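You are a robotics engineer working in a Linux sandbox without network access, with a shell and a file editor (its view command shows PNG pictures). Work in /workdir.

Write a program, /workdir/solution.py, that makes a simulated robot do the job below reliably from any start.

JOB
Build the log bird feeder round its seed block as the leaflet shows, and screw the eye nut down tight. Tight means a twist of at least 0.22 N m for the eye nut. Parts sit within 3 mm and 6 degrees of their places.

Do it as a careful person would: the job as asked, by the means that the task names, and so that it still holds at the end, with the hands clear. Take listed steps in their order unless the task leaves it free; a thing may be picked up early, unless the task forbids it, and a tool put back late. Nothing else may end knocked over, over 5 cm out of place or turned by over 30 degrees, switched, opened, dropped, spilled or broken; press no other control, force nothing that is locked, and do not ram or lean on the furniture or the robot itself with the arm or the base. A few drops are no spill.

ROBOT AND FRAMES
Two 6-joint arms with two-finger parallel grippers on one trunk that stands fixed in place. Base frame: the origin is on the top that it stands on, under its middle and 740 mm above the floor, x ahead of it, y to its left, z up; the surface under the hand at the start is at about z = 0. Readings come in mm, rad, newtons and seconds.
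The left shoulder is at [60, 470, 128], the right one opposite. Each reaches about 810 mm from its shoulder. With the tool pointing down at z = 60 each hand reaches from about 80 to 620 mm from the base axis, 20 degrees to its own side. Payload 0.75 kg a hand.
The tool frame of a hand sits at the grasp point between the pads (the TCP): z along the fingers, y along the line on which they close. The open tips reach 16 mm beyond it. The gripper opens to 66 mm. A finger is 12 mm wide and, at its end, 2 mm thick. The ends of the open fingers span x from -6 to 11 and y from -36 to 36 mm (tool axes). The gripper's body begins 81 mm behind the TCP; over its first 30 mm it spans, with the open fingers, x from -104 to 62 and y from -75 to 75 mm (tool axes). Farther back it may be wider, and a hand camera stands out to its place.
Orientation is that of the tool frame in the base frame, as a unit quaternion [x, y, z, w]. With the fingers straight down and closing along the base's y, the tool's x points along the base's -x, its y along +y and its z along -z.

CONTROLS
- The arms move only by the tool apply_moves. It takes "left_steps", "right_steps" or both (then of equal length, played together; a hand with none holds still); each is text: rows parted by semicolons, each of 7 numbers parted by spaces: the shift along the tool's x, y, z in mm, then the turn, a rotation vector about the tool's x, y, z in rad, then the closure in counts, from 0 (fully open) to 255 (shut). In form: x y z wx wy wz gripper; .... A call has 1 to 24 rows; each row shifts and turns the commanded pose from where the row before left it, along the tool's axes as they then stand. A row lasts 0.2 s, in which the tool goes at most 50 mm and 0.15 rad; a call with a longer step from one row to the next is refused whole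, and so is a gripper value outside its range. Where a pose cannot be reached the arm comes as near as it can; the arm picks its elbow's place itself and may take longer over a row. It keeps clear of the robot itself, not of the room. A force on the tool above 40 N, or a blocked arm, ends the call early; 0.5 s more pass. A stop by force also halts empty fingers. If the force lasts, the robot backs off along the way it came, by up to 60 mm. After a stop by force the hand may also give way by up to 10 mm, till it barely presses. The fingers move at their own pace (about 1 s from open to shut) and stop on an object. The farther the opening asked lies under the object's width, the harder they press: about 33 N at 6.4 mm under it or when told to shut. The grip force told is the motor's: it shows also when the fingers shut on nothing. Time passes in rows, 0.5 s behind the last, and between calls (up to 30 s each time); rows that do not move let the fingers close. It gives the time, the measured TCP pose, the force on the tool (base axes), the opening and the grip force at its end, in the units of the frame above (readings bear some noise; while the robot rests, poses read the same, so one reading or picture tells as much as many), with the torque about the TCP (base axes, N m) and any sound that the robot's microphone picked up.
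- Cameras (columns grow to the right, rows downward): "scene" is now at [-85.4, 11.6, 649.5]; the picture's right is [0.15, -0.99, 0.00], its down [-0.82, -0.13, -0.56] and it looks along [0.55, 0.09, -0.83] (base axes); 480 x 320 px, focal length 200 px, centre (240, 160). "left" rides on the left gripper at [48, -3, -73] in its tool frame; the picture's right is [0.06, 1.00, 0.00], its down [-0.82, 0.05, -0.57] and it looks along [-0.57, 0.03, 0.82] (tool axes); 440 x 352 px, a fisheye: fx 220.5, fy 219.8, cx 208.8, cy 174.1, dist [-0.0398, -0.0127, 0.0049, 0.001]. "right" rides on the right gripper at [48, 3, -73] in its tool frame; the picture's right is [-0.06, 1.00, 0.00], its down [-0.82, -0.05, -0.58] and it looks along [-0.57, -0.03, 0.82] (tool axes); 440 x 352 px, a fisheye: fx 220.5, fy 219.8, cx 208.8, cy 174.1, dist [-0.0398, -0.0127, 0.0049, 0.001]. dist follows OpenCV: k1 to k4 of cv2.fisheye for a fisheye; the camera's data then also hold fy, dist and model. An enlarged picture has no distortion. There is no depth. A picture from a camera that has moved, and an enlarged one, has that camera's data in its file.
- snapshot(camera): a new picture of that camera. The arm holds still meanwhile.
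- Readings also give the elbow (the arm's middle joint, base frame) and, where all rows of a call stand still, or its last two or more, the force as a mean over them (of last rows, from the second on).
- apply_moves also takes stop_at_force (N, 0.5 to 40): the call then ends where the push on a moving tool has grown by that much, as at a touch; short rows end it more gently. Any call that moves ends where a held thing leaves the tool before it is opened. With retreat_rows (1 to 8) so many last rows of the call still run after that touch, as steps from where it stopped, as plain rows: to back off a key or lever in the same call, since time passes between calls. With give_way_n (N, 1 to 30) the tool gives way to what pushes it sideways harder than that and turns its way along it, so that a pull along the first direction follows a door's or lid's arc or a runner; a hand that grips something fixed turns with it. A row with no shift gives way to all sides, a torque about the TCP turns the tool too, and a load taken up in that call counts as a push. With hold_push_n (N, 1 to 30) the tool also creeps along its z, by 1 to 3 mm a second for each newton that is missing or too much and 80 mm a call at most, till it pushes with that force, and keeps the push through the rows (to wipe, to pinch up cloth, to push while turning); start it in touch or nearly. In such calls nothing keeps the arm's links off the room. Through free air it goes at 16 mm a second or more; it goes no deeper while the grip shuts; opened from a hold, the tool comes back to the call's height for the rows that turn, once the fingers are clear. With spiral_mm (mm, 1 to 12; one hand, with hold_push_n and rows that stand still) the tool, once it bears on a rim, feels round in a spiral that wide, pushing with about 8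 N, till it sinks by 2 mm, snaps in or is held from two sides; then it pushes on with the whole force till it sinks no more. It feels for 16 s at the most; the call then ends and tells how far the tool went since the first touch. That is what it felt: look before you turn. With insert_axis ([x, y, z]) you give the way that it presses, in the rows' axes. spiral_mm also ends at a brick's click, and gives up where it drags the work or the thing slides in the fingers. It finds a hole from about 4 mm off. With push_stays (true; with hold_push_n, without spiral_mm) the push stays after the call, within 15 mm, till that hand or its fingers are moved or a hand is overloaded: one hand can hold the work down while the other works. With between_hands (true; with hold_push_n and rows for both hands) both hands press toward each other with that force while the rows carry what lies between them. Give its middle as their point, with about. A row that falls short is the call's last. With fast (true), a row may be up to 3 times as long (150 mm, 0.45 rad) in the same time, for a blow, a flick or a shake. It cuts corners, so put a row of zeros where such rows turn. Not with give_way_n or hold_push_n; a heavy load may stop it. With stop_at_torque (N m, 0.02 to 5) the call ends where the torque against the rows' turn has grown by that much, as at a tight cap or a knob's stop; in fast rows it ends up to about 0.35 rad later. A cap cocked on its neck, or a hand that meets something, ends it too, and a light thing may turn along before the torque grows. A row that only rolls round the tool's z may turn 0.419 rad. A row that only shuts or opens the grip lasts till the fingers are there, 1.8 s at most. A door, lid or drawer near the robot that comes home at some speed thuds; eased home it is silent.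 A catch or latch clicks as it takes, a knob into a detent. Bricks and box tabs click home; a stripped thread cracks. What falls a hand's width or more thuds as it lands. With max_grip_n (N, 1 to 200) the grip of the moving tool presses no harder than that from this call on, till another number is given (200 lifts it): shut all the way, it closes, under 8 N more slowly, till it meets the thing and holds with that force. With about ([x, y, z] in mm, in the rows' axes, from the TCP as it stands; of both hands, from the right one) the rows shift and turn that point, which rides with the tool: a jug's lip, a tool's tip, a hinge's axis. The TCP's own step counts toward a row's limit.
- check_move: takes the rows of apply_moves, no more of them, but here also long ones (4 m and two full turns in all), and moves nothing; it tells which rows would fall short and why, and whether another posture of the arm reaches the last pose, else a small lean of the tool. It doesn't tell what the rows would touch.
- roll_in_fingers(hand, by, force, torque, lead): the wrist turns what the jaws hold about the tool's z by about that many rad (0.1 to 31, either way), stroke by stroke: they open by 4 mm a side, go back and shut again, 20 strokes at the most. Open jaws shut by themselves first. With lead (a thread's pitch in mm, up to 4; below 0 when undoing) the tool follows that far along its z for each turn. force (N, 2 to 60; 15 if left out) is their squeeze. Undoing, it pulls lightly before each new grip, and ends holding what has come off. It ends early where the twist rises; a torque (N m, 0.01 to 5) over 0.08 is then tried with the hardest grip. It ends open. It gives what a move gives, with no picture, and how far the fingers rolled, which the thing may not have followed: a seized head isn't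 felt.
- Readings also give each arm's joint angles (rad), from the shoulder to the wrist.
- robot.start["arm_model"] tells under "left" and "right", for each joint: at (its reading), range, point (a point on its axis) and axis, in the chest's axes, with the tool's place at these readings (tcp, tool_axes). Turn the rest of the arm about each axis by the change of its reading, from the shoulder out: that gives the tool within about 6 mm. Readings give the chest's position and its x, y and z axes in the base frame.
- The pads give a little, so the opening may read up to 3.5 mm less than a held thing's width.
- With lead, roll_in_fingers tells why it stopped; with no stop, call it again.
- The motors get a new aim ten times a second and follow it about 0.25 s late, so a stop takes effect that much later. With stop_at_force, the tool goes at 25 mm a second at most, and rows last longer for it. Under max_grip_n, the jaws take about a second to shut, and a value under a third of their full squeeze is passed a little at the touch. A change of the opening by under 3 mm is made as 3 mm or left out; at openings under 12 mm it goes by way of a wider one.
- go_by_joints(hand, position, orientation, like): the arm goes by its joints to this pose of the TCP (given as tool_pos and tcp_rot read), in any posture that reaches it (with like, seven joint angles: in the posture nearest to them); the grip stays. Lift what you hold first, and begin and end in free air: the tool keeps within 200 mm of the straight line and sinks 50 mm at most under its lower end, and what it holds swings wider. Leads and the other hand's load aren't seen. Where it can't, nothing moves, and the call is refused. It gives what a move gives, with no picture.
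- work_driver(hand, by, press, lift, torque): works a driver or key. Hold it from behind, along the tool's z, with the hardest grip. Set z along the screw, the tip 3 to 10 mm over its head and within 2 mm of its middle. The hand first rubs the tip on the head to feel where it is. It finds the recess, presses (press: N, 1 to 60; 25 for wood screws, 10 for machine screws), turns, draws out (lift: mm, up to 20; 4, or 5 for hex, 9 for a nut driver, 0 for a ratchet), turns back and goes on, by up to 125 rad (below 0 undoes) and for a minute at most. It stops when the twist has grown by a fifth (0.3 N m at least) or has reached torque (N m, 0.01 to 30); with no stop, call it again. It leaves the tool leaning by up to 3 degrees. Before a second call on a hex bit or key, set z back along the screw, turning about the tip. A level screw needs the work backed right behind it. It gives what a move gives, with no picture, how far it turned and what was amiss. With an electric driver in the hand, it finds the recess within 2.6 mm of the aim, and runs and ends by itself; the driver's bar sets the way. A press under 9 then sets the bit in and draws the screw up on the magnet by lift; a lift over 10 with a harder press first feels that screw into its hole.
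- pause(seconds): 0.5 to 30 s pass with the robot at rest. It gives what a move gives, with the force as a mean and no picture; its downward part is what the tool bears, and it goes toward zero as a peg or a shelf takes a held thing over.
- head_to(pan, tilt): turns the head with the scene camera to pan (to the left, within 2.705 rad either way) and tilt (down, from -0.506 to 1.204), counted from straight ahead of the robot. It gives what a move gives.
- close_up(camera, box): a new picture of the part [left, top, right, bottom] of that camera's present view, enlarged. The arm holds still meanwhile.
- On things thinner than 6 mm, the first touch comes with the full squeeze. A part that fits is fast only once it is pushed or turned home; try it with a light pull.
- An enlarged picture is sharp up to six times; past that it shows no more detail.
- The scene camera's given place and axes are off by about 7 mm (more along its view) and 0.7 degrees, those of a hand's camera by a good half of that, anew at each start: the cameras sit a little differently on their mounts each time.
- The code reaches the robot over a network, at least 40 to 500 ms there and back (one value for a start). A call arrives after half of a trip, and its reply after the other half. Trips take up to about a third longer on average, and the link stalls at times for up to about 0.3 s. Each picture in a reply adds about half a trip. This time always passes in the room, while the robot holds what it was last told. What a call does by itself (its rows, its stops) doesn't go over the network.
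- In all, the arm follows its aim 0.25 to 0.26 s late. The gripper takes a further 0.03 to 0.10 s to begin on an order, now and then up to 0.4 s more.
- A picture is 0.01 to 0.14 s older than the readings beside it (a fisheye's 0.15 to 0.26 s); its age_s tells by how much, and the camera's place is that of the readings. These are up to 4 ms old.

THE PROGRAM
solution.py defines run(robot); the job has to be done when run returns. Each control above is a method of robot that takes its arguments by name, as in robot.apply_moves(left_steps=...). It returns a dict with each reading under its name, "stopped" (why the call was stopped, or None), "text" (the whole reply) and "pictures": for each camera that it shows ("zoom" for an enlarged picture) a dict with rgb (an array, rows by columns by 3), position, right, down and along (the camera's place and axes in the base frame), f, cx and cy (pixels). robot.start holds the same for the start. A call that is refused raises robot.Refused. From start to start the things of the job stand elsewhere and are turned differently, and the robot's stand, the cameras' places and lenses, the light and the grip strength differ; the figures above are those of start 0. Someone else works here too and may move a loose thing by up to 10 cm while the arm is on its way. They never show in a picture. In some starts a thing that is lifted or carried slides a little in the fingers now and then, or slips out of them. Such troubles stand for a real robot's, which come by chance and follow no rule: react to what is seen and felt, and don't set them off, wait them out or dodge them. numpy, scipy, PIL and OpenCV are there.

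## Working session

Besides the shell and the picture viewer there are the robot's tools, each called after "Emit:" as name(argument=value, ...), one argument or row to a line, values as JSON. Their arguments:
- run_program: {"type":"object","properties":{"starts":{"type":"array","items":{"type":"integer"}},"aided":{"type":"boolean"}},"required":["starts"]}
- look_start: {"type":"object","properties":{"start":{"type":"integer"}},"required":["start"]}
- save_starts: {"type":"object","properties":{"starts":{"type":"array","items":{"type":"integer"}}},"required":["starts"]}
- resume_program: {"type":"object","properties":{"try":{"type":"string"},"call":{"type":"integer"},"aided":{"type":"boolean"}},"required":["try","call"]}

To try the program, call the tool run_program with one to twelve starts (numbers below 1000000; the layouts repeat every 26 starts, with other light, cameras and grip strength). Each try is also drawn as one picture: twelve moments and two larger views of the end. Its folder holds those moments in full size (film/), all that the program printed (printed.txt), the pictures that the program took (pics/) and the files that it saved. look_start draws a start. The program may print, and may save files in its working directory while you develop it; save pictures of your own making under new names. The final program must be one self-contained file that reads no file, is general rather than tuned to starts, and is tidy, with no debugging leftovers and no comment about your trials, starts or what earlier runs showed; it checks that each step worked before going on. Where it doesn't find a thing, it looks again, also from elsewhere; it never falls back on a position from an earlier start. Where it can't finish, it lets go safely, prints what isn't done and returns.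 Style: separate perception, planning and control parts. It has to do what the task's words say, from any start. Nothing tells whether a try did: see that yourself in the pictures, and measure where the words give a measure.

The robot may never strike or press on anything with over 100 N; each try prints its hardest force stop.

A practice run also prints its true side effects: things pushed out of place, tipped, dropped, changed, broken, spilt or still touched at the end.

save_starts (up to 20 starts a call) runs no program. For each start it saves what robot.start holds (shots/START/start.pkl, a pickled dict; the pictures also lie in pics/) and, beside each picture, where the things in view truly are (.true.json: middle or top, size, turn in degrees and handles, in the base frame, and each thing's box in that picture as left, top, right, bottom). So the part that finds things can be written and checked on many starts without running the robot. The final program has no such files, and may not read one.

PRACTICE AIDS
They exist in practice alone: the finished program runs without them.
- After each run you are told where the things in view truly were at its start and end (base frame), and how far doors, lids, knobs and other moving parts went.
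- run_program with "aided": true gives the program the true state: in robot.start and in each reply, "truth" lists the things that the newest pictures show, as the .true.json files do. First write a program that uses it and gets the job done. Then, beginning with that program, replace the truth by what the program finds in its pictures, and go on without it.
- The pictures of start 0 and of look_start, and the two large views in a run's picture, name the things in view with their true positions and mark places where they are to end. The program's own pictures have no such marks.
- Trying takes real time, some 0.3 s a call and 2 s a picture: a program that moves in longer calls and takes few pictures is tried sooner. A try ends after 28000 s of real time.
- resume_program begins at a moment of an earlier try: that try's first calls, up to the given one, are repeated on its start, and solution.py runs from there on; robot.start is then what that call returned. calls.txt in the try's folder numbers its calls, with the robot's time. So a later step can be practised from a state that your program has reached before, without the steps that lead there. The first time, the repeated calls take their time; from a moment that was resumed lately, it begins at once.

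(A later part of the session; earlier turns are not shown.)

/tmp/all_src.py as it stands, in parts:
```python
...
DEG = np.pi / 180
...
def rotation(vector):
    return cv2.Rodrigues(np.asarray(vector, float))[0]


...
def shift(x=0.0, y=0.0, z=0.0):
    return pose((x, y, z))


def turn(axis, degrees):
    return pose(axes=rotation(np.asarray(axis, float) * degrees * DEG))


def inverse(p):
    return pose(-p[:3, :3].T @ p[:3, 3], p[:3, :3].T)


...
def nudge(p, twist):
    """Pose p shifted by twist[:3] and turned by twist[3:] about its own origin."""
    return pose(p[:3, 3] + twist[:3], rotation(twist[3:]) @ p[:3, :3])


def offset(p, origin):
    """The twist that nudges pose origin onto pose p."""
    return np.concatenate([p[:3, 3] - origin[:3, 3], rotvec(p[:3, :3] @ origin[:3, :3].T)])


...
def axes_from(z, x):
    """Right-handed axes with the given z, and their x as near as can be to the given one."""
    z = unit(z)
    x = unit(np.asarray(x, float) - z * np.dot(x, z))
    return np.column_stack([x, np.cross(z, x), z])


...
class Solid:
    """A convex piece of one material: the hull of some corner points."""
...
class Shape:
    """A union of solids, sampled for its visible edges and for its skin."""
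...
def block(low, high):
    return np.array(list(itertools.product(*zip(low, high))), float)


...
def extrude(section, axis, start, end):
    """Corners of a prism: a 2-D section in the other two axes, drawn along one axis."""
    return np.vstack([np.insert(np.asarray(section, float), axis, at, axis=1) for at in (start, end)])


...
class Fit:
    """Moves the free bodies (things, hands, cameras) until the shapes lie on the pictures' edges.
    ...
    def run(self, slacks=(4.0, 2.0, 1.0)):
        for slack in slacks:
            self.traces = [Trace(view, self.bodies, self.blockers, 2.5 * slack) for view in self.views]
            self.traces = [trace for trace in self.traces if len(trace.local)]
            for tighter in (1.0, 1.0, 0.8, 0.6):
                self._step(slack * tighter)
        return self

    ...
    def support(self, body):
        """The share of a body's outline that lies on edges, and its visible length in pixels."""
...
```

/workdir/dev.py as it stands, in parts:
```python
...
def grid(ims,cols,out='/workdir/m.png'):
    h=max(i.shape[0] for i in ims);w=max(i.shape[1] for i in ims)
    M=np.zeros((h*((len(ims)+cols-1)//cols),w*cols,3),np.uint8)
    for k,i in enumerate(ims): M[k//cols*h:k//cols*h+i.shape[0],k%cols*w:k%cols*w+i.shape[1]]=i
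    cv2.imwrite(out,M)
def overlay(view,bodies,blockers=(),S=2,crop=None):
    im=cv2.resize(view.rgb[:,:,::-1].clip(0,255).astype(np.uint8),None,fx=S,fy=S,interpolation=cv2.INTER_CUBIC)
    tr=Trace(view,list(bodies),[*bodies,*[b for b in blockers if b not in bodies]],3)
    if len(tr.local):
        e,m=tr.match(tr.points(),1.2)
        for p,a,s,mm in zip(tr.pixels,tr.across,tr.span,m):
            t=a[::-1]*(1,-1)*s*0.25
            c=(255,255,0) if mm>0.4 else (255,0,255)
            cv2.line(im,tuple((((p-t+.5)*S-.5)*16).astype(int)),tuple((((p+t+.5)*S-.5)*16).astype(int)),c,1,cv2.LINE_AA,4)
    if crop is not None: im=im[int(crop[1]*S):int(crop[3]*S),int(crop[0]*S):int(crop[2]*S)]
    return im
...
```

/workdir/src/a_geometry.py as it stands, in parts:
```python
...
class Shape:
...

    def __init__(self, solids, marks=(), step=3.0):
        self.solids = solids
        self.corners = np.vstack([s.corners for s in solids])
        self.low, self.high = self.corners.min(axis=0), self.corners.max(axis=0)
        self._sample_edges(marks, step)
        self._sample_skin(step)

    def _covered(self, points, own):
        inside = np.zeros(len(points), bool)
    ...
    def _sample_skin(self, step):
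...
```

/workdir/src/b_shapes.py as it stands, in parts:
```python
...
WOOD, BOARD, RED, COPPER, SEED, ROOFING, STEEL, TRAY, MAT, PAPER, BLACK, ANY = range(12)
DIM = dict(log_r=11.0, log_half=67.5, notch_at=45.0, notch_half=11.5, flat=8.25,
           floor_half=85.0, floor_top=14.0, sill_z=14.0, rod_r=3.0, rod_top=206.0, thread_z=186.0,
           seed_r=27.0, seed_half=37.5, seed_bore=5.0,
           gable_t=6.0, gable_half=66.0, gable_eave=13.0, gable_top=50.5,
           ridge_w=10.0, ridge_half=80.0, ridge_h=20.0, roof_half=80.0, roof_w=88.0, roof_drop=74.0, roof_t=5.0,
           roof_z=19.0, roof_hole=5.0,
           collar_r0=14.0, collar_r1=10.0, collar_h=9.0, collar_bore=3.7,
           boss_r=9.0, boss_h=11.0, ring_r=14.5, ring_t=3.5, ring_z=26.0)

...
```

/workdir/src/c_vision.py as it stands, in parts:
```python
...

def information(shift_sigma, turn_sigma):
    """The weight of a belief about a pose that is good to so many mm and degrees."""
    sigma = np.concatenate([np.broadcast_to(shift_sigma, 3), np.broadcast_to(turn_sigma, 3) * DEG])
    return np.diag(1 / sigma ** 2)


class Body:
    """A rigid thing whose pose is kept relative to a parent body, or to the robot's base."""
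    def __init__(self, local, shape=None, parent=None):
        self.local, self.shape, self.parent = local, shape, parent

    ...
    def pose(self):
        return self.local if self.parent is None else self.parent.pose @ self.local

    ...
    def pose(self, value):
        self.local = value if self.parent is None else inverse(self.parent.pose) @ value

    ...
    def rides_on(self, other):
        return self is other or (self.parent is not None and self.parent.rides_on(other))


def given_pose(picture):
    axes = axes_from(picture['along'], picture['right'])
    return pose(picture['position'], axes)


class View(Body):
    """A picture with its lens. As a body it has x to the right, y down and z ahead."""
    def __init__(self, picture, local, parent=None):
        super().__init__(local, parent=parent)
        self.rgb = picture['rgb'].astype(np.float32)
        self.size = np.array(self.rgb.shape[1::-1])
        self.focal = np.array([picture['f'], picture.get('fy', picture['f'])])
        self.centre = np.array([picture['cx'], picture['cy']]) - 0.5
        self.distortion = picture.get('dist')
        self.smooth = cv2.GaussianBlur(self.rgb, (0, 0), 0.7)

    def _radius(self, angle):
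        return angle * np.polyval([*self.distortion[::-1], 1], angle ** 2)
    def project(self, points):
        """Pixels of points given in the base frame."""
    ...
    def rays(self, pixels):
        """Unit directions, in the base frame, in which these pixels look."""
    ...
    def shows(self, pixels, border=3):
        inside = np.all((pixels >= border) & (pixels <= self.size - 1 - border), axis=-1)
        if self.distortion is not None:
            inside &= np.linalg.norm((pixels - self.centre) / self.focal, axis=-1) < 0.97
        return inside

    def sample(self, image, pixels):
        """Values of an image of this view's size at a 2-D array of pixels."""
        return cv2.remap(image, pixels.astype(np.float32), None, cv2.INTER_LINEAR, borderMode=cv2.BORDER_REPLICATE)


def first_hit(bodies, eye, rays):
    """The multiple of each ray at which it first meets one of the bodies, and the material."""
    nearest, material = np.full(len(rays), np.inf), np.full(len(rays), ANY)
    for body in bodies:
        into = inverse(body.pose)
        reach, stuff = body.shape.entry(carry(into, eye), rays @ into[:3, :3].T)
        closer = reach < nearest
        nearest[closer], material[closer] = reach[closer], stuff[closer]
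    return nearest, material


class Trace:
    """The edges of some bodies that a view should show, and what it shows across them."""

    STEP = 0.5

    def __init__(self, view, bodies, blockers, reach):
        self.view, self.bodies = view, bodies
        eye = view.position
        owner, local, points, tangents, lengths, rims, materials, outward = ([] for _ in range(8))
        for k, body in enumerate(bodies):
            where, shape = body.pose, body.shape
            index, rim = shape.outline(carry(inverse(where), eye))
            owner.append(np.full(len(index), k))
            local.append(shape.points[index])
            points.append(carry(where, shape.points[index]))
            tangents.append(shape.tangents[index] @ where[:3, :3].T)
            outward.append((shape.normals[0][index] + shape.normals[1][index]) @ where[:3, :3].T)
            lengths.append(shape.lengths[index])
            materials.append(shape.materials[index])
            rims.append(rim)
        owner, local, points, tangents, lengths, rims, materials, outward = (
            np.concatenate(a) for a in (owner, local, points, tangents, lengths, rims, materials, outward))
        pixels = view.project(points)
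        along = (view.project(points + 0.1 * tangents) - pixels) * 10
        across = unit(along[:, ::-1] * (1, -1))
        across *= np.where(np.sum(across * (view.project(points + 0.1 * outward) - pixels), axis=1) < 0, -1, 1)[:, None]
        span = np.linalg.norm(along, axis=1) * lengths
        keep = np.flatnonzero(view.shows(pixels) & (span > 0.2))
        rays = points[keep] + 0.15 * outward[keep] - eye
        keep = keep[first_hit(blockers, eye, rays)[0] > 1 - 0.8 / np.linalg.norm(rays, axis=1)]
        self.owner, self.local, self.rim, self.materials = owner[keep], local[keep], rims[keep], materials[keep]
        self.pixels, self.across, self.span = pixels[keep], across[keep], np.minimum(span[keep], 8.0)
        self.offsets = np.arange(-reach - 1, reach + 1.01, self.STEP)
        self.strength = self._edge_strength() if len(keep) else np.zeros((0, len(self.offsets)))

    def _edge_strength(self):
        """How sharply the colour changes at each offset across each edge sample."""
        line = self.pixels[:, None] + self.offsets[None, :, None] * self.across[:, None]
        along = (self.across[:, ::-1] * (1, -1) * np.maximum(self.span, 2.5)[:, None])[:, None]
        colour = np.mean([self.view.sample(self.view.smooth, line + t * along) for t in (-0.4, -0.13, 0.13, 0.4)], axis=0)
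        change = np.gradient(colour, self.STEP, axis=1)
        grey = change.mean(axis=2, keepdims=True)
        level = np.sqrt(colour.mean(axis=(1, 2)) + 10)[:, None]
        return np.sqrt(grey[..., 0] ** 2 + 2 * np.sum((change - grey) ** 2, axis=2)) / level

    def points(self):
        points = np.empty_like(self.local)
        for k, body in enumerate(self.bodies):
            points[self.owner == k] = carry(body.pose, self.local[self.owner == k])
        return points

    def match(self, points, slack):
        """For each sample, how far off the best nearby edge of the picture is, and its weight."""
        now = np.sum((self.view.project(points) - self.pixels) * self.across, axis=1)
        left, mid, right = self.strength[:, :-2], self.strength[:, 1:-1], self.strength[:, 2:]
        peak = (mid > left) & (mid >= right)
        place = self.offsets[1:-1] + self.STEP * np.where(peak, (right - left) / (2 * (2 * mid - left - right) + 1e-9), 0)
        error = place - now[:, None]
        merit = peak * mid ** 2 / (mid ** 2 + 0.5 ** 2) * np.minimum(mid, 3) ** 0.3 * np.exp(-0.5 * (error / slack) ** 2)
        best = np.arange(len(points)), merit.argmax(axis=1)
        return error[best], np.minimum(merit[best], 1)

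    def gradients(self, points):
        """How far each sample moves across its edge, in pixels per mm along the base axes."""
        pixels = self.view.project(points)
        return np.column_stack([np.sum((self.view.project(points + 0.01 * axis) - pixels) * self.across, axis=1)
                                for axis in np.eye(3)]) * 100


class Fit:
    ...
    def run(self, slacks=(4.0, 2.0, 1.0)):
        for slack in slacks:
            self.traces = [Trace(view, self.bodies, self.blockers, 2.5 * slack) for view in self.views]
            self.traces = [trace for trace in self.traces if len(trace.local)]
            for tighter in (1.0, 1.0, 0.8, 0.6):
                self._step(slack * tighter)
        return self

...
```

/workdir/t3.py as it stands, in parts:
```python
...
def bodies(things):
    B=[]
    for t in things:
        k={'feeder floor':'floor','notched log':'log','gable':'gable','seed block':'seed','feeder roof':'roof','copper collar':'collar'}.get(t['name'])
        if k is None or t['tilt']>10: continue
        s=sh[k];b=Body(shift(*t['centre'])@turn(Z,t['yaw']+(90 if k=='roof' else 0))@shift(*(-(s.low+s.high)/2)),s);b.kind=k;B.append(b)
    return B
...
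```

View /workdir/m.png

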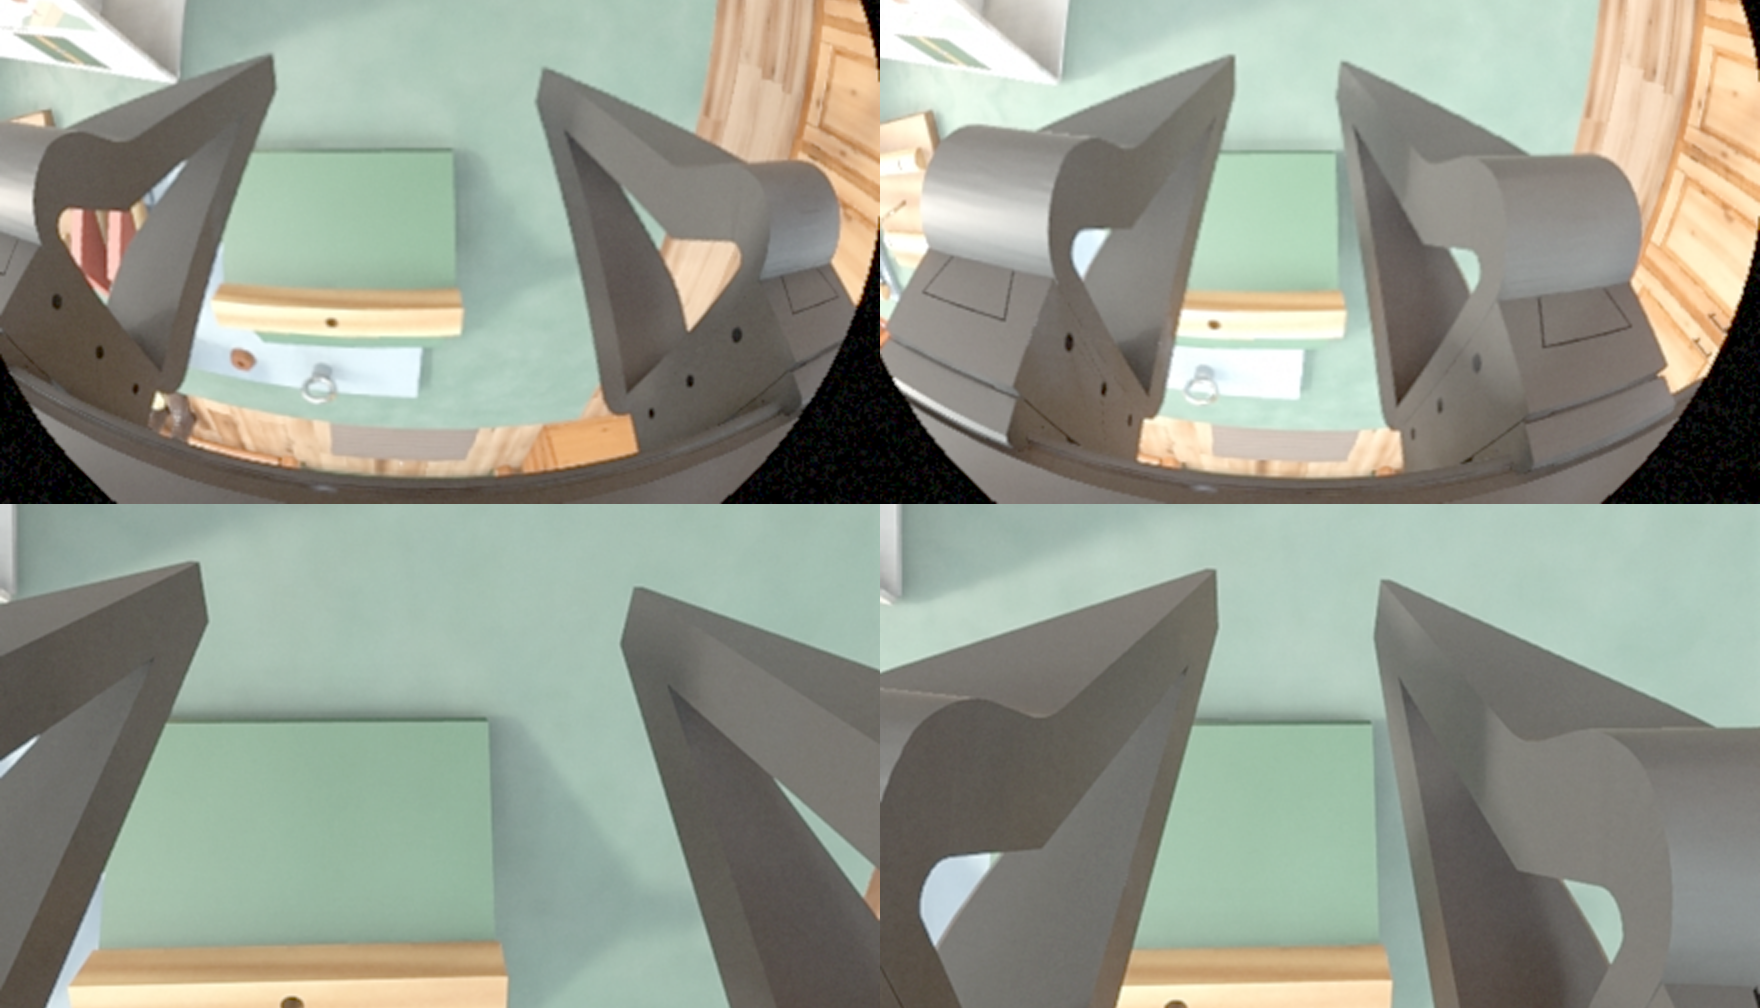

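```bash
cd /workdir; python3 - <<'E'
import re
s=open('src/b_shapes.py').read()
s=s.replace("ring_z=26.0)","""ring_z=26.0,
           tray_top=11.0, rail_top=17.7, rack_x=115.0, rack_y=154.0, rack_rail_x=107.0, rail_half=10.0,
           tray_x=125.0, tray_y=154.0, tray_rail_x=-50.0, tray_rail_y=-120.0, tray_rail_half=38.0,
           leaf_half=210.0, leaf_back=95.0, leaf_top=265.0, leaf_t=4.0,
           tip_z=15.5, tip_a=-2.5, tip_b=7.5, tip_t=1.5, fa=-16.5, fb=20.0, fi=3.6, fo=19.0)""")
s+='''def rack_shape():
    d = DIM
    solids = [Solid(block((-d['rack_x'], -d['rack_y'], 0), (d['rack_x'], d['rack_y'], d['tray_top'])), TRAY)]
    for y in (a + b * d['notch_at'] for a in (-76, 76) for b in (-1, 1)):
        solids.append(Solid(block((-d['rack_rail_x'], y - d['rail_half'], d['tray_top']),
                                  (d['rack_rail_x'], y + d['rail_half'], d['rail_top'])), TRAY))
    return Shape(solids, step=4.0)


def tray_shape():
    d = DIM
    solids = [Solid(block((-d['tray_x'], -d['tray_y'], 0), (d['tray_x'], d['tray_y'], d['tray_top'])), TRAY)]
    y, h = d['tray_rail_y'], d['tray_rail_half']
    for x in (d['tray_rail_x'] + b * d['notch_at'] for b in (-1, 1)):
        solids.append(Solid(block((x - d['rail_half'], y - h, d['tray_top']), (x + d['rail_half'], y + h, d['rail_top'])), TRAY))
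    return Shape(solids, step=4.0)


def leaflet_shape():
    """The sheet leans back from its foot line, which runs along y through the origin."""
    d = DIM
    section = [(0, 0), (-d['leaf_t'], 0), (-d['leaf_back'], d['leaf_top']), (-d['leaf_back'] - d['leaf_t'], d['leaf_top'] - 1)]
    return Shape([Solid(extrude(section, 1, -d['leaf_half'], d['leaf_half']), PAPER)], step=6.0)


def finger_sections(side):
    d = DIM
    rows = [(d['tip_z'], d['tip_a'], d['tip_b'], 0.0, d['tip_t']), (-30.0, d['fa'], d['fb'], d['fi'], d['fo']),
            (-40.0, -19.5, 31.0, 4.4, 24.0), (-58.0, -23.0, 31.0, 6.0, 27.0), (-77.0, -16.0, 23.0, 6.0, 27.0)]
    return [block((a, inner, z), (b, outer, z)) * (1, side, 1) for z, a, b, inner, outer in rows]


def fingertip_shape(side):
    return Shape([Solid(np.vstack(finger_sections(side)[:2]), BLACK)], step=2.0)


def finger_root_shape(side):
    sections = finger_sections(side)
    sections[1] = sections[1] + (0, 0, 1.5)
    return Shape([Solid(np.vstack(sections[1:]), BLACK)], step=6.0)


def palm_shape():
    boxes = [((-17, -76, -102), (23, 76, -77)), ((-35, -30, -142), (20, 30, -98)),
             ((-108, -24, -142), (-34, 24, -95)), ((-35, -35, -215), (35, 35, -140))]
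    return Shape([Solid(block(*b), BLACK) for b in boxes], step=8.0)


'''
open('src/b_shapes.py','w').write(s)
s=open('src/c_vision.py').read()
s=s.replace('''def information(''','''# Each material's colour as log(red / green), log(blue / green), log(green): mean and spread.
COLOURS = {
    WOOD: ((0.28, -0.42, 5.05), (0.11, 0.14, 0.35)), BOARD: ((0.35, -0.35, 4.55), (0.08, 0.09, 0.35)),
    RED: ((0.70, -0.12, 4.10), (0.16, 0.09, 0.50)), COPPER: ((0.58, -0.35, 4.30), (0.12, 0.12, 0.45)),
    SEED: ((0.15, -0.45, 4.80), (0.08, 0.16, 0.45)), ROOFING: ((-0.30, -0.24, 4.55), (0.07, 0.06, 0.45)),
    STEEL: ((0.02, -0.03, 4.90), (0.09, 0.09, 0.45)), TRAY: ((-0.11, 0.05, 4.90), (0.06, 0.06, 0.50)),
    MAT: ((-0.18, -0.14, 4.80), (0.06, 0.06, 0.40)), PAPER: ((0.02, -0.03, 5.30), (0.06, 0.06, 0.25)),
    BLACK: ((0.02, -0.02, 3.70), (0.08, 0.08, 0.45))}
LOOK_ALIKES = {(WOOD, BOARD): 0.6, (WOOD, SEED): 0.7, (BOARD, COPPER): 0.3, (RED, COPPER): 0.3, (ROOFING, MAT): 0.3,
               (STEEL, PAPER): 0.8, (STEEL, TRAY): 0.3, (STEEL, BLACK): 0.5, (BOARD, SEED): 0.3}


def colour_tables():
    """For each of 64 ** 3 colours: the chance of each material, and how well each would explain it."""
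    red, green, blue = np.log(np.mgrid[:64, :64, :64].reshape(3, -1) * 4 + 8.0).astype(np.float32)
    feature = np.column_stack([red - green, blue - green, green])
    chance = np.full((len(feature), ANY + 1), 0.3, np.float32)
    for material, (mean, spread) in COLOURS.items():
        chance[:, material] = (1 + np.sum(((feature - mean) / spread) ** 2, axis=1) / 6) ** -4.5 / np.prod(spread)
    chance /= chance.sum(axis=1, keepdims=True)
    alike = np.eye(ANY + 1, dtype=np.float32)
    for (a, b), value in LOOK_ALIKES.items():
        alike[a, b] = alike[b, a] = value
    alike[ANY, :] = 0.3
    alike[:, ANY] = 0.7
    return chance, chance @ alike


CHANCE, LIKENESS = colour_tables()


def information(''',1)
s=s.replace('''        self.smooth = cv2.GaussianBlur(self.rgb, (0, 0), 0.7)
''','''        self.smooth = cv2.GaussianBlur(self.rgb, (0, 0), 0.7)
        self.colour = (self.smooth.astype(np.int32) // 4) @ (4096, 64, 1)
''')
s=s.replace('''def first_hit(''','''    def likeness(self, pixels, materials):
        """How much the pixels look like these materials, from 0 to 1."""
        at = np.clip(pixels + 0.5, 0, self.size - 1).astype(int)
        return LIKENESS[self.colour[at[..., 1], at[..., 0]], materials]


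def first_hit(''',1).replace("BORDER_REPLICATE)\n\n\n    def like","BORDER_REPLICATE)\n\n    def like")
old=s[s.index("        self.offsets = np.arange(-reach"):s.index("    def _edge_strength")]
new='''        sides = view.rays(self.pixels + self.SIDE * np.array([-1, 1])[:, None, None] * self.across).reshape(-1, 3)
        self.inside, self.outside = first_hit(blockers, eye, sides)[1].reshape(2, -1)
        self.inside = np.where(self.rim, self.materials, self.inside)

    def colour_fit(self, pixels, side):
        """How well the colours on both sides suit edges at these pixels (... x samples x 2)."""
        inner = self.view.likeness(pixels - side * self.across, self.inside)
        beyond = pixels + side * self.across
        outer = self.view.likeness(beyond, self.outside)
        other = 1 - self.view.likeness(beyond, self.inside)
        return inner * np.where(self.inside == self.outside, outer, np.maximum(outer, 0.8 * other) * (0.6 + 0.4 * other))

    def score(self, moves, side=2.0):
        """How well the colours suit the outline after each of these motions of the bodies."""
        use = (self.inside != self.outside) * self.span
        moved = np.einsum('mij,nj->mni', moves[:, :3, :3], self.points()) + moves[:, None, :3, 3]
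        pixels = self.view.project(moved)
        return np.where(self.view.shows(pixels), self.colour_fit(pixels, side), 0.3) @ use / max(use.sum(), 1)

    def scan(self, reach):
        """Read the picture across each sample, so many pixels to both sides."""
        self.offsets = np.arange(-reach - 1, reach + 1.01, self.STEP)
        line = self.pixels + self.offsets[:, None, None] * self.across
        self.suits = 0.1 + 0.9 * np.minimum(self.colour_fit(line, self.SIDE).T / 0.4, 1)
        self.strength = self._edge_strength(line.transpose(1, 0, 2))
        return self

'''
s=s.replace(old,new)
s=s.replace('''    def _edge_strength(self):
        """How sharply the colour changes at each offset across each edge sample."""
        line = self.pixels[:, None] + self.offsets[None, :, None] * self.across[:, None]
''','''    def _edge_strength(self, line):
        """How sharply the colour changes at each offset across each edge sample."""
''')
s=s.replace("    STEP = 0.5\n","    STEP = 0.5\n    SIDE = 2.0\n").replace("def __init__(self, view, bodies, blockers, reach):","def __init__(self, view, bodies, blockers, thin=1):")
s=s.replace("keep = np.flatnonzero(view.shows(pixels) & (span > 0.2))","keep = np.flatnonzero(view.shows(pixels) & (span > 0.2))[::thin]")
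s=s.replace("np.minimum(span[keep], 8.0)","np.minimum(span[keep], 8.0) * thin")
s=s.replace("merit = peak * mid ** 2 / (mid ** 2 + 0.5 ** 2) * np.minimum(mid, 3) ** 0.3 * np.exp(-0.5 * (error / slack) ** 2)",
"merit = (peak * self.suits[:, 1:-1] * mid ** 2 / (mid ** 2 + 0.3 ** 2) * np.minimum(mid, 3) ** 0.3\n                 * np.exp(-0.5 * (error / slack) ** 2))")
s=s.replace("""[Trace(view, self.bodies, self.blockers, 2.5 * slack) for view in self.views]
            self.traces = [trace for trace in self.traces if len(trace.local)]""","""[Trace(view, self.bodies, self.blockers) for view in self.views]
            self.traces = [trace.scan(2.5 * slack) for trace in self.traces if len(trace.local)]""")
s+='''def swing_into_place(views, mover, pivot, bodies, blockers, degrees):
    """Turn the mover, which carries the cameras, about a pivot until the colours suit the bodies best."""
    look = views[0].pose[:3, :3]
    for step, side in ((degrees / 5, 3.0), (degrees / 15, 2.0)):
        turns = np.array(list(itertools.product(range(-5, 6), range(-5, 6), (-3, 0, 3)))) * step * DEG @ look.T
        moves = np.array([shift(*pivot) @ pose(axes=rotation(t)) @ shift(*-pivot) for t in turns])
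        traces = [Trace(view, bodies, blockers, thin=3) for view in views]
        score = sum(trace.score(moves, side) * trace.span.sum() for trace in traces)
        mover.pose = inverse(moves[np.argmax(score)]) @ mover.pose


'''
open('src/c_vision.py','w').write(s)
s=open('dev.py').read()
s=s.replace("if b not in bodies]],3)\n    if len(tr.local):\n","if b not in bodies]])\n    if len(tr.local):\n        tr.scan(3)\n")
open('dev.py','w').write(s)
E
cat > dimfit.py <<'E'
from dev import *
BUILD={k:globals()[k+'_shape'] for k in 'log gable floor seed roof collar nut rack tray leaflet palm'.split()}
BUILD.update({'tip%d'%s:(lambda s=s:fingertip_shape(s)) for s in (1,-1)});BUILD.update({'root%d'%s:(lambda s=s:finger_root_shape(s)) for s in (1,-1)})
BUILD['table']=lambda:Shape([Solid(block((-100,-560,-20),(720,620,0)),MAT)],step=60.)
SH={k:f() for k,f in BUILD.items()}
def mk(k,T,parent=None):
    b=Body(T,SH[k],parent);b.kind=k;return b
def at(k,x,y,z,yaw): return mk(k,shift(x,y,z)@turn(Z,yaw))
def fingers(hand,opening):
    return [mk('tip%d'%s,shift(y=s*opening/2),hand) for s in (1,-1)],[mk('root%d'%s,shift(y=s*opening/2),hand) for s in (1,-1)]+[mk('palm',np.eye(4),hand)]
def dimstep(groups,free,names,slack,belief,sig=3.0):
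    """groups: (view,bodies,blockers). One joint Gauss-Newton step over the free bodies and DIM[names]"""
    kinds={b.kind for g in groups for b in g[1]};der={}
    Shape._sample_skin,keep=(lambda *a:None),Shape._sample_skin
    for n in names:
        DIM[n]+=0.02
        for k in kinds:
            s=BUILD[k]();o=SH[k]
            if s.corners.shape==o.corners.shape and np.allclose(s.corners,o.corners) and s.points.shape==o.points.shape and np.allclose(s.points,o.points): continue
            f=lambda s:np.hstack([s.points,20*(s.normals[0]+s.normals[1])])
            d,i=cKDTree(f(s)).query(f(o));D=s.points[i]-o.points;D-=o.tangents*np.sum(D*o.tangents,1)[:,None];D[np.linalg.norm(D,axis=1)>0.1]=0
            der[n,k]=D/0.02
        DIM[n]-=0.02
    Shape._sample_skin=keep
    trees={k:cKDTree(SH[k].points) for k in kinds}
    fl=list(free);N=6*len(fl)+len(names);A=np.zeros((N,N));g=np.zeros(N);res=[]
    for k,b in enumerate(fl):
        p=slice(6*k,6*k+6);A[p,p]+=free[b];g[p]+=free[b]@offset(belief[b] if b.parent is None else b.parent.pose@belief[b],b.pose)
    for j in range(len(names)): A[6*len(fl)+j,6*len(fl)+j]+=1/sig**2
    for v,B,bl in groups:
        tr=Trace(v,B,B+bl)
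        if not len(tr.local): continue
        tr.scan(2.5*slack);P=tr.points();e,m=tr.match(P,slack);sl=tr.gradients(P);J=np.zeros((len(P),N))
        for k,b in enumerate(fl):
            sg=np.array([x.rides_on(b) for x in B],float)[tr.owner]-v.rides_on(b)
            if sg.any(): J[:,6*k:6*k+6]=sg[:,None]*np.hstack([sl,np.cross(P-b.position,sl)])
        for o,b in enumerate(B):
            w=tr.owner==o
            if not w.any(): continue
            i=trees[b.kind].query(tr.local[w])[1]
            for j,n in enumerate(names):
                if (n,b.kind) in der: J[w,6*len(fl)+j]=np.sum(der[n,b.kind][i]@b.pose[:3,:3].T*sl[w],1)
        w=m*tr.span/16;c=np.flatnonzero(np.abs(J).sum(0));A[np.ix_(c,c)]+=J[:,c].T@(J[:,c]*w[:,None]);g[c]+=J[:,c].T@(w*e);res.append(np.sum(m*tr.span*tr.rim)/max(1,np.sum(tr.span*tr.rim)))
    C=np.linalg.inv(A);x=C@g
    for k,b in enumerate(fl): b.pose=nudge(b.pose,x[6*k:6*k+6])
    for j,n in enumerate(names): DIM[n]+=x[6*len(fl)+j]
    for k in BUILD:
        if k in kinds or k.startswith('root'): SH[k]=BUILD[k]()
    for v,B,bl in groups:
        for b in B+bl: b.shape=SH[b.kind]
    return np.array(res),dict(zip(names,np.sqrt(np.diag(C))[6*len(fl):]))
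E
cat > t4.py <<'E'
from dimfit import *
groups=[];free={};cams=[]
for s in (1,27,53,20):
    log=pickle.load(open(f'runs/011_start{s}/data.pkl','rb'))
    for h in ('left','right'):
        cam=Body(pose((48,-3 if h=='left' else 3,-73),axes_from([-.5736,.035*(1 if h=='left' else -1),.819],[.06*(1 if h=='left' else -1),1,0])))
        L=[l for l in log if l['h']==h and l['g']<230];cam.local[:3,:3]=np.mean([(inverse(l['T'])@given_pose(l['fish']))[:3,:3] for l in L],0);cam.local[:3,:3]=axes_from(cam.local[:3,2],cam.local[:3,0])
        free[cam]=information(3,.4);cams.append((s,h,cam,cam.local.copy()))
        for l in L:
            tips,rest=fingers(None,l['open'])
            groups.append((View(l['zoom'],np.eye(4),cam),tips,rest))
belief={b:b.local for b in free}
for slack in (16,12,8,5): dimstep(groups,free,[],slack,belief)
for slack in (8,6,4,3,2,1.5,1,1):
    r,sd=dimstep(groups,free,['tip_a','tip_t','fa','fb','fi','fo'] if slack>3 else ['tip_a','tip_b','tip_z','tip_t','fa','fb','fi','fo'],slack,belief)
    print(r.mean().round(2),{k:round(DIM[k],2).item() for k in sd})
print({k:round(v,2).item() for k,v in sd.items()})
for s,h,c,c0 in cams: print(s,h,offset(c.pose,c0)*[1,1,1,57,57,57])
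grid([overlay(*groups[k],S=1.5) for k in (0,8,10)],3)
E
python3 t4.py
```

```text
0.93 {'tip_a': -2.59, 'tip_t': 1.39, 'fa': -17.65, 'fb': 17.12, 'fi': 4.11, 'fo': 21.2}
0.92 {'tip_a': -2.6, 'tip_t': 1.43, 'fa': -17.72, 'fb': 16.92, 'fi': 4.12, 'fo': 21.33}
0.92 {'tip_a': -2.55, 'tip_t': 1.46, 'fa': -17.84, 'fb': 16.86, 'fi': 4.19, 'fo': 21.39}
0.92 {'tip_a': -1.78, 'tip_b': 8.32, 'tip_z': 15.19, 'tip_t': 1.5, 'fa': -17.29, 'fb': 17.49, 'fi': 4.3, 'fo': 21.54}
0.92 {'tip_a': -1.47, 'tip_b': 8.63, 'tip_z': 15.06, 'tip_t': 1.5, 'fa': -17.09, 'fb': 17.69, 'fi': 4.33, 'fo': 21.6}
0.92 {'tip_a': -1.35, 'tip_b': 8.76, 'tip_z': 15.03, 'tip_t': 1.51, 'fa': -16.99, 'fb': 17.78, 'fi': 4.34, 'fo': 21.6}
0.92 {'tip_a': -1.27, 'tip_b': 8.83, 'tip_z': 15.04, 'tip_t': 1.54, 'fa': -16.95, 'fb': 17.83, 'fi': 4.34, 'fo': 21.61}
0.92 {'tip_a': -1.24, 'tip_b': 8.85, 'tip_z': 15.03, 'tip_t': 1.55, 'fa': -16.93, 'fb': 17.85, 'fi': 4.35, 'fo': 21.61}
{'tip_a': 0.88, 'tip_b': 0.88, 'tip_z': 0.16, 'tip_t': 0.17, 'fa': 0.88, 'fb': 0.87, 'fi': 0.06, 'fo': 0.2}
1 left [ 2.27 -1.2  -8.14  0.2   0.19  0.17]
1 right [ 2.75  0.88 -1.8  -0.07  0.04 -0.11]
27 left [ 2.49  3.17 -8.11  0.24 -0.04  0.16]
27 right [ 0.99  1.43  4.75  0.01  0.2  -0.34]
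53 left [ 0.8  -3.05  1.18 -0.44 -0.06 -0.04]
53 right [-4.16 -0.96 -1.48  0.39 -0.1   0.34]
20 left [-2.73 -0.07 -1.58 -0.41 -0.58 -0.01]
20 right [-2.48  0.64  1.05  0.06 -0.   -0.08]
```

View /workdir/m.png

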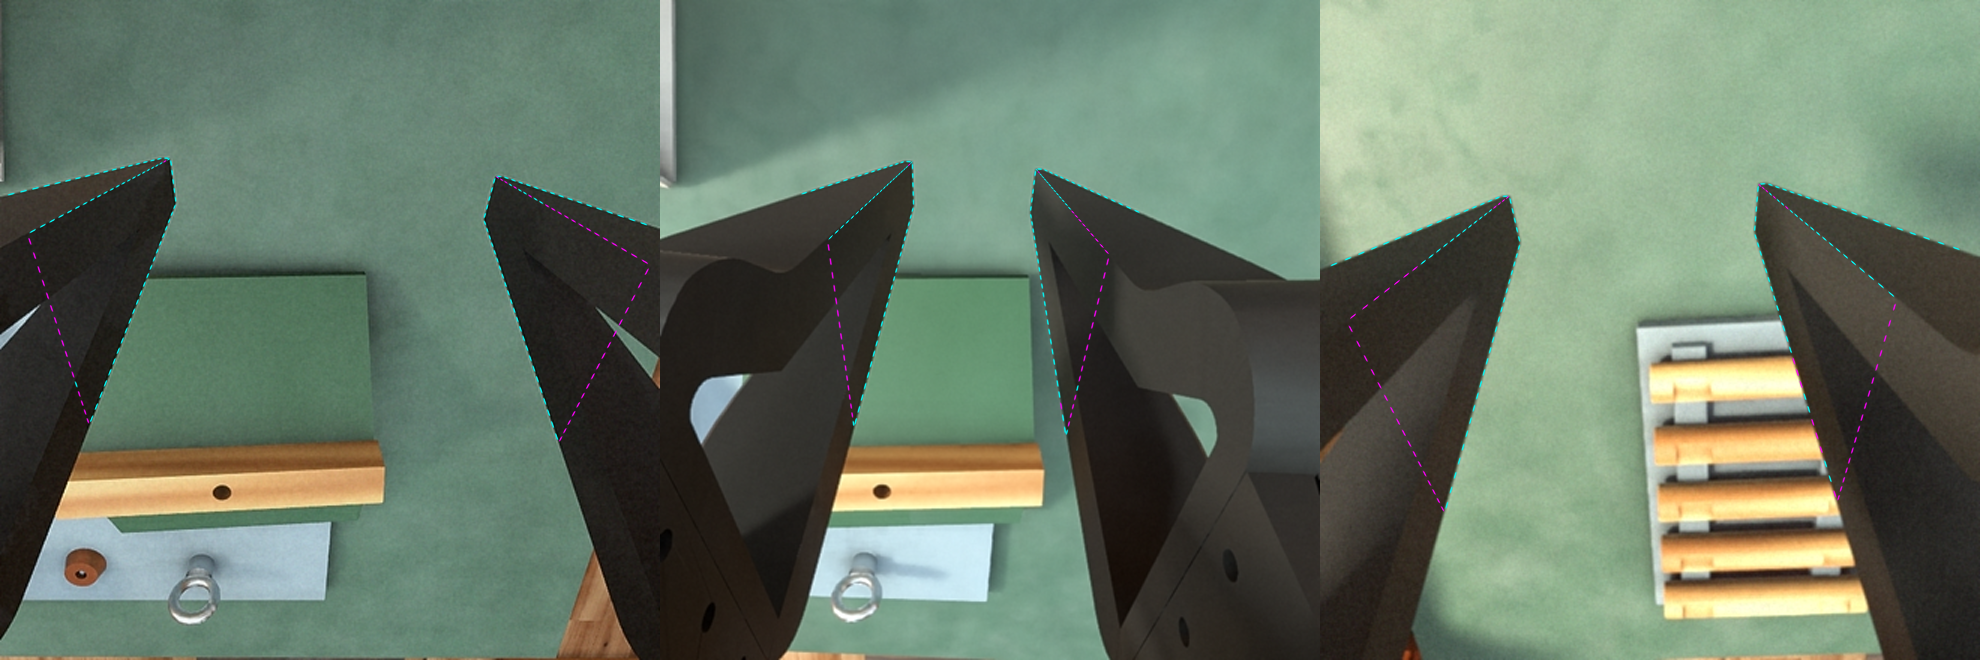

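```bash
cd /workdir; python3 - <<'E'
s=open('src/b_shapes.py').read()
s=s.replace("tip_z=15.5, tip_a=-2.5, tip_b=7.5, tip_t=1.5, fa=-16.5, fb=20.0, fi=3.6, fo=19.0","tip_z=16.0, tip_a=-1.7, tip_b=8.4, tip_t=1.55, fa=-17.4, fb=17.4, fi=4.35, fo=21.6").replace("(-30.0, d['fa']","(-29.0, d['fa']").replace("(-40.0, -19.5, 31.0, 4.4, 24.0), (-58.0, -23.0, 31.0, 6.0, 27.0), (-77.0, -16.0, 23.0, 6.0, 27.0)","(-41.0, -22.0, 29.0, 5.3, 26.0), (-56.0, -25.0, 30.0, 6.5, 28.0), (-77.0, -17.0, 22.0, 6.5, 28.0)")
s=s.replace("return Shape([Solid(np.vstack(finger_sections(side)[:2]), BLACK)], step=2.0)","return Shape([Solid(np.vstack(finger_sections(side)[:2]), BLACK)], step=2.0, creases=False)")
s=s.replace("    sections[1] = sections[1] + (0, 0, 1.5)\n    return Shape([Solid(np.vstack(sections[1:]), BLACK)], step=6.0)","    return Shape([Solid(np.vstack(pair), BLACK) for pair in zip(sections[1:], sections[2:])], step=6.0)")
open('src/b_shapes.py','w').write(s)
s=open('src/a_geometry.py').read()
s=s.replace("marks=(), step=3.0):","marks=(), step=3.0, creases=True):").replace("        self._sample_skin(step)\n","        self._sample_skin(step)\n        self.sharp &= creases\n")
open('src/a_geometry.py','w').write(s)
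E
cat > t5.py <<'E'
from dimfit import *
def scene1():
    B=[at('floor',447,13,0,99),at('seed',591,172,48.5,0),at('gable',458,150,26,1),at('gable',458,194,26,1),at('roof',457,368,82,94),at('collar',590,262,11,0),at('nut',588,342,11,91),at('rack',510,-260,0,0),at('tray',506,293,0,1)]
    B[4].local=B[4].local@turn(X,-3)
    return B+[at('log',x,y,26,90) for x in (422,466,510,554,598) for y in (-184,-336)]
def handeye(s,h):
    L=[l for l in pickle.load(open(f'runs/011_start{s}/data.pkl','rb')) if l['h']==h and l['g']<230]
    m=np.mean([inverse(l['T'])@given_pose(l['fish']) for l in L],0);cam=Body(pose(m[:3,3],axes_from(m[:3,2],m[:3,0])))
    g=[(View(l['zoom'],np.eye(4),cam),*fingers(None,l['open'])) for l in L];bel={cam:cam.local}
    for sl in (16,12,8,5,3,2,1,1): r,_=dimstep(g,{cam:information(3,.4)},[],sl,bel)
    print(s,h,r,offset(cam.local,bel[cam])*[1,1,1,57,57,57]);return cam.local
if __name__=='__main__':
  B=scene1();table=at('table',0,0,0,0);groups=[];recs=[];heads=[]
  for s in (1,27):
    sc,log,start=pickle.load(open(f'runs/010_start{s}/data.pkl','rb'))
    head=Body(given_pose(sc[0]));V=[View(p,np.eye(4),head) for p in sc];heads.append(head)
    swing_into_place(V,head,head.position,B,B+[table],2)
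    Fit(V,B,{head:information(7,.7)},[table]).run((4,2,1))
    print('head',offset(head.pose,given_pose(sc[0]))*[1,1,1,57,57,57])
    groups+=[(v,B,[table]) for v in V]
    he={h:handeye(s,h) for h in ('left','right')}
    err={h:np.zeros(6) for h in he};t=time.time()
    for l in log:
        hand=Body(nudge(l['T'],err[l['h']]));v=View(l['pic'],he[l['h']],hand);tips,rest=fingers(hand,66);bl=tips+rest+[table]
        if not l['tag'].startswith('step'): swing_into_place([v],hand,hand.position-150*hand.pose[:3,2],B,B+bl,6)
        f=Fit([v],B,{hand:information(10,3)},bl).run((6,3,1.5,1) if l['tag'][0]!='s' else (3,1))
        err[l['h']]=offset(hand.pose,l['T']);sup=np.array([f.support(b) for b in B]);sup=sup[:,0]@sup[:,1]/sup[:,1].sum()
        if l['tag'][0]!='s':
            print(l['h'],l['T'][:3,3],err[l['h']]*[1,1,1,57,57,57],round(sup,2));groups.append((v,B,bl))
        recs.append(dict(l,pic=None,true=hand.pose,s=s,sup=sup))
    print(time.time()-t)
  pickle.dump(recs,open('recs.pkl','wb'))
  pickle.dump((groups,B,heads,table),open('groups.pkl','wb'))
  grid([overlay(*groups[k],S=1.3) for k in (0,1,5,17,22,27)],3)
E
python3 t5.py
```

```text
head [ 2.53  1.    0.75 -1.15 -0.01 -0.31]
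1 left [0.98 0.99 0.99] [ 1.37 -1.68 -7.12  0.07  0.14  0.09]
1 right [0.95 0.95 0.9 ] [ 2.5   0.94 -1.35  0.02  0.03 -0.04]
right [ 495.2 -370.9  167. ] [-1.58  3.9   3.02  0.66 -1.09  0.21] 0.78
right [ 481.  -324.9  149.2] [-0.5   3.24  2.36  0.41 -1.1  -0.23] 0.82
right [ 523.5 -294.7  125.6] [-0.93  3.39  2.97  0.54 -0.86 -0.21] 0.82
right [ 487.  -244.1   93.2] [-0.81  3.35  1.56  0.69 -0.86 -0.35] 0.87
right [ 524.5 -195.3  133.2] [-1.27  3.83  3.65  1.07 -1.11 -0.49] 0.83
right [ 522.9 -142.5  152.3] [-0.13  3.49  2.05  0.88 -0.45 -0.27] 0.82
right [ 496.7 -132.   109.1] [-1.14  3.57  2.01  0.69 -1.02 -0.4 ] 0.74
right [ 546.3 -122.6  111.6] [-1.51  3.73  1.26  0.66 -1.46 -0.39] 0.79
right [ 513.1 -141.1  162.9] [-0.97  3.17  2.21  0.75 -0.96 -0.51] 0.74
right [ 497.4 -191.8  143.7] [-0.81  2.82  0.97  0.58 -0.89 -0.43] 0.79
right [ 519.4 -252.5  137.5] [-1.72  4.16  2.15  0.62 -0.79 -0.07] 0.82
right [ 442.6 -290.9  147.7] [-0.55  0.85  1.73  0.27 -0.84 -0.72] 0.83
right [ 462.4 -246.6   83.3] [-0.43  1.86  2.3   0.49 -0.97 -0.5 ] 0.83
right [ 468.1 -314.    95.7] [-0.83  1.17  2.85  0.24 -0.91 -0.69] 0.84
right [438.4 -96.1 119.1] [-1.01  2.52  2.21  0.64 -0.88 -0.44] 0.62
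left [449.2 391.9 168.4] [ 2.91  4.42 -3.08 -0.21 -0.57 -0.57] 0.71
left [434.1 340.6 171.8] [ 3.16  3.12  0.78  0.09  0.47 -0.3 ] 0.66
left [514.3 313.7 143.7] [1.65 2.47 2.76 0.18 0.56 0.02] 0.71
left [443.6 262.1 180.4] [-0.81  0.39  0.36  0.91  0.7   0.71] 0.79
left [518.8 213.3 166.7] [ 0.03  0.39  2.46  1.12 -0.24  0.7 ] 0.72
left [487.  159.4 152.3] [ 0.91  0.51 -1.57  0.94  0.29  0.64] 0.74
left [514.5 153.1 183. ] [-1.06  0.58 -0.86  0.51 -1.03  0.62] 0.7
left [475.8 140.1 183.2] [-0.65  0.07 -2.63  0.45  0.63  0.61] 0.74
left [465.3 161.4 151.2] [-0.38  0.82 -1.64  0.8   0.48  0.71] 0.79
left [447.9 207.3 175.9] [-1.4   1.28 -1.07  0.76  0.52  0.85] 0.79
left [503.7 272.2 186.4] [0.96 0.17 2.27 0.92 0.13 0.53] 0.75
left [478.4 310.8 128.4] [-0.73  3.12  0.77 -0.03  0.2   0.16] 0.71
left [468.9 262.1 155.5] [-0.14  0.9   1.19  0.95 -0.42  0.66] 0.8
left [526.5 332.7 168.9] [ 1.48  0.36  2.56  0.81 -0.04 -0.01] 0.65
left [439.8 114.7 125.5] [-1.22  1.26 -0.39  1.16  0.58  0.91] 0.63
25.081188678741455
head [ 2.35 -1.87  5.46 -0.27 -0.09  0.26]
27 left [0.95 0.96 0.92] [ 1.46  2.72 -7.01  0.06 -0.03  0.04]
27 right [0.88 0.84 0.81] [ 0.64  1.61  5.11  0.23  0.11 -0.16]
right [ 495.2 -369.4  170.7] [-4.31 -1.94  5.52  0.46 -0.16 -0.71] 0.66
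right [ 481.6 -319.7  156.1] [-0.29  0.96  1.86  0.24 -0.97 -1.06] 0.73
right [ 524.2 -291.8  131.6] [-3.16  1.79  4.12  0.34 -0.65  0.16] 0.7
right [ 487.9 -240.9  101. ] [ 1.82 -0.26  3.53  0.78 -1.56 -0.92] 0.72
right [ 525.3 -193.5  141.3] [-2.93  0.69  1.72 -0.13 -0.75  0.32] 0.69
right [ 522.2 -139.8  162.8] [ 0.97  1.87  0.7   1.32 -1.5   0.25] 0.72
right [ 497.4 -128.8  119.5] [-1.09  3.85  2.45  0.49 -0.84 -0.78] 0.64
right [ 547.2 -120.1  122.6] [-4.47  4.03  2.12  1.64 -1.11 -0.96] 0.69
right [ 513.4 -139.6  172.6] [ 0.11  3.78  1.33  0.79 -1.19 -0.12] 0.67
right [ 498.  -190.2  151.8] [ 0.41  3.6   1.23  0.48 -0.68 -0.64] 0.69
right [ 520.3 -250.1  145.3] [-2.84  6.21  2.32  1.07 -0.13 -0.13] 0.71
right [ 442.4 -289.3  154.8] [ 1.36  1.09  0.68 -0.61 -0.99 -0.98] 0.73
right [ 462.1 -242.    89.9] [-0.84  0.47  4.39  0.42 -1.22  0.01] 0.77
right [ 468.4 -309.4  102.7] [-0.64  1.49  2.96  0.17 -0.85 -0.51] 0.74
right [439.2 -92.8 129.3] [ 2.14 -2.9   2.48  0.73 -0.65 -2.14] 0.55
left [447.8 389.1 167.3] [ 3.7   8.03 -0.66 -0.54  0.72 -0.34] 0.56
left [432.6 339.6 173.3] [ 2.89  4.34  1.6  -0.24  0.99  0.28] 0.57
left [512.3 310.8 147.4] [-2.05  2.31  3.74  1.38  0.2   0.34] 0.67
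left [440.3 260.1 183.2] [0.85 2.4  0.36 1.42 0.53 0.99] 0.75
left [516.7 211.3 173.5] [-3.34  1.9   2.49  0.63 -0.16  0.2 ] 0.61
left [483.8 158.1 160.3] [ 2.4   2.94 -1.38  0.56  0.77  1.18] 0.67
left [512.3 150.7 190.9] [-1.09  0.9  -1.73  0.39  0.06  0.23] 0.59
left [475.1 139.6 189.8] [ 0.61  1.43 -3.03  1.55  0.51  0.76] 0.67
left [464.4 160.1 158.9] [ 0.41  0.43 -1.13  0.39  0.84  1.02] 0.69
left [446.8 207.2 181.1] [ 0.54 -1.42 -0.53  0.72  0.43 -0.08] 0.75
left [503.3 268.  188.6] [-1.33 -1.15  1.66  0.51  0.12 -0.25] 0.64
left [477.5 308.9 132.1] [-0.06  1.7   2.25  0.85  0.66  0.57] 0.67
left [467.1 260.7 158.7] [-1.55  0.98  0.25  0.52  0.15  0.41] 0.72
left [525.6 331.1 171. ] [-1.73  1.87  4.95 -0.12 -0.1  -0.77] 0.56
left [437.1 113.6 131.6] [-0.06  2.8  -1.    1.2   0.66  0.98] 0.58
28.05170965194702
```

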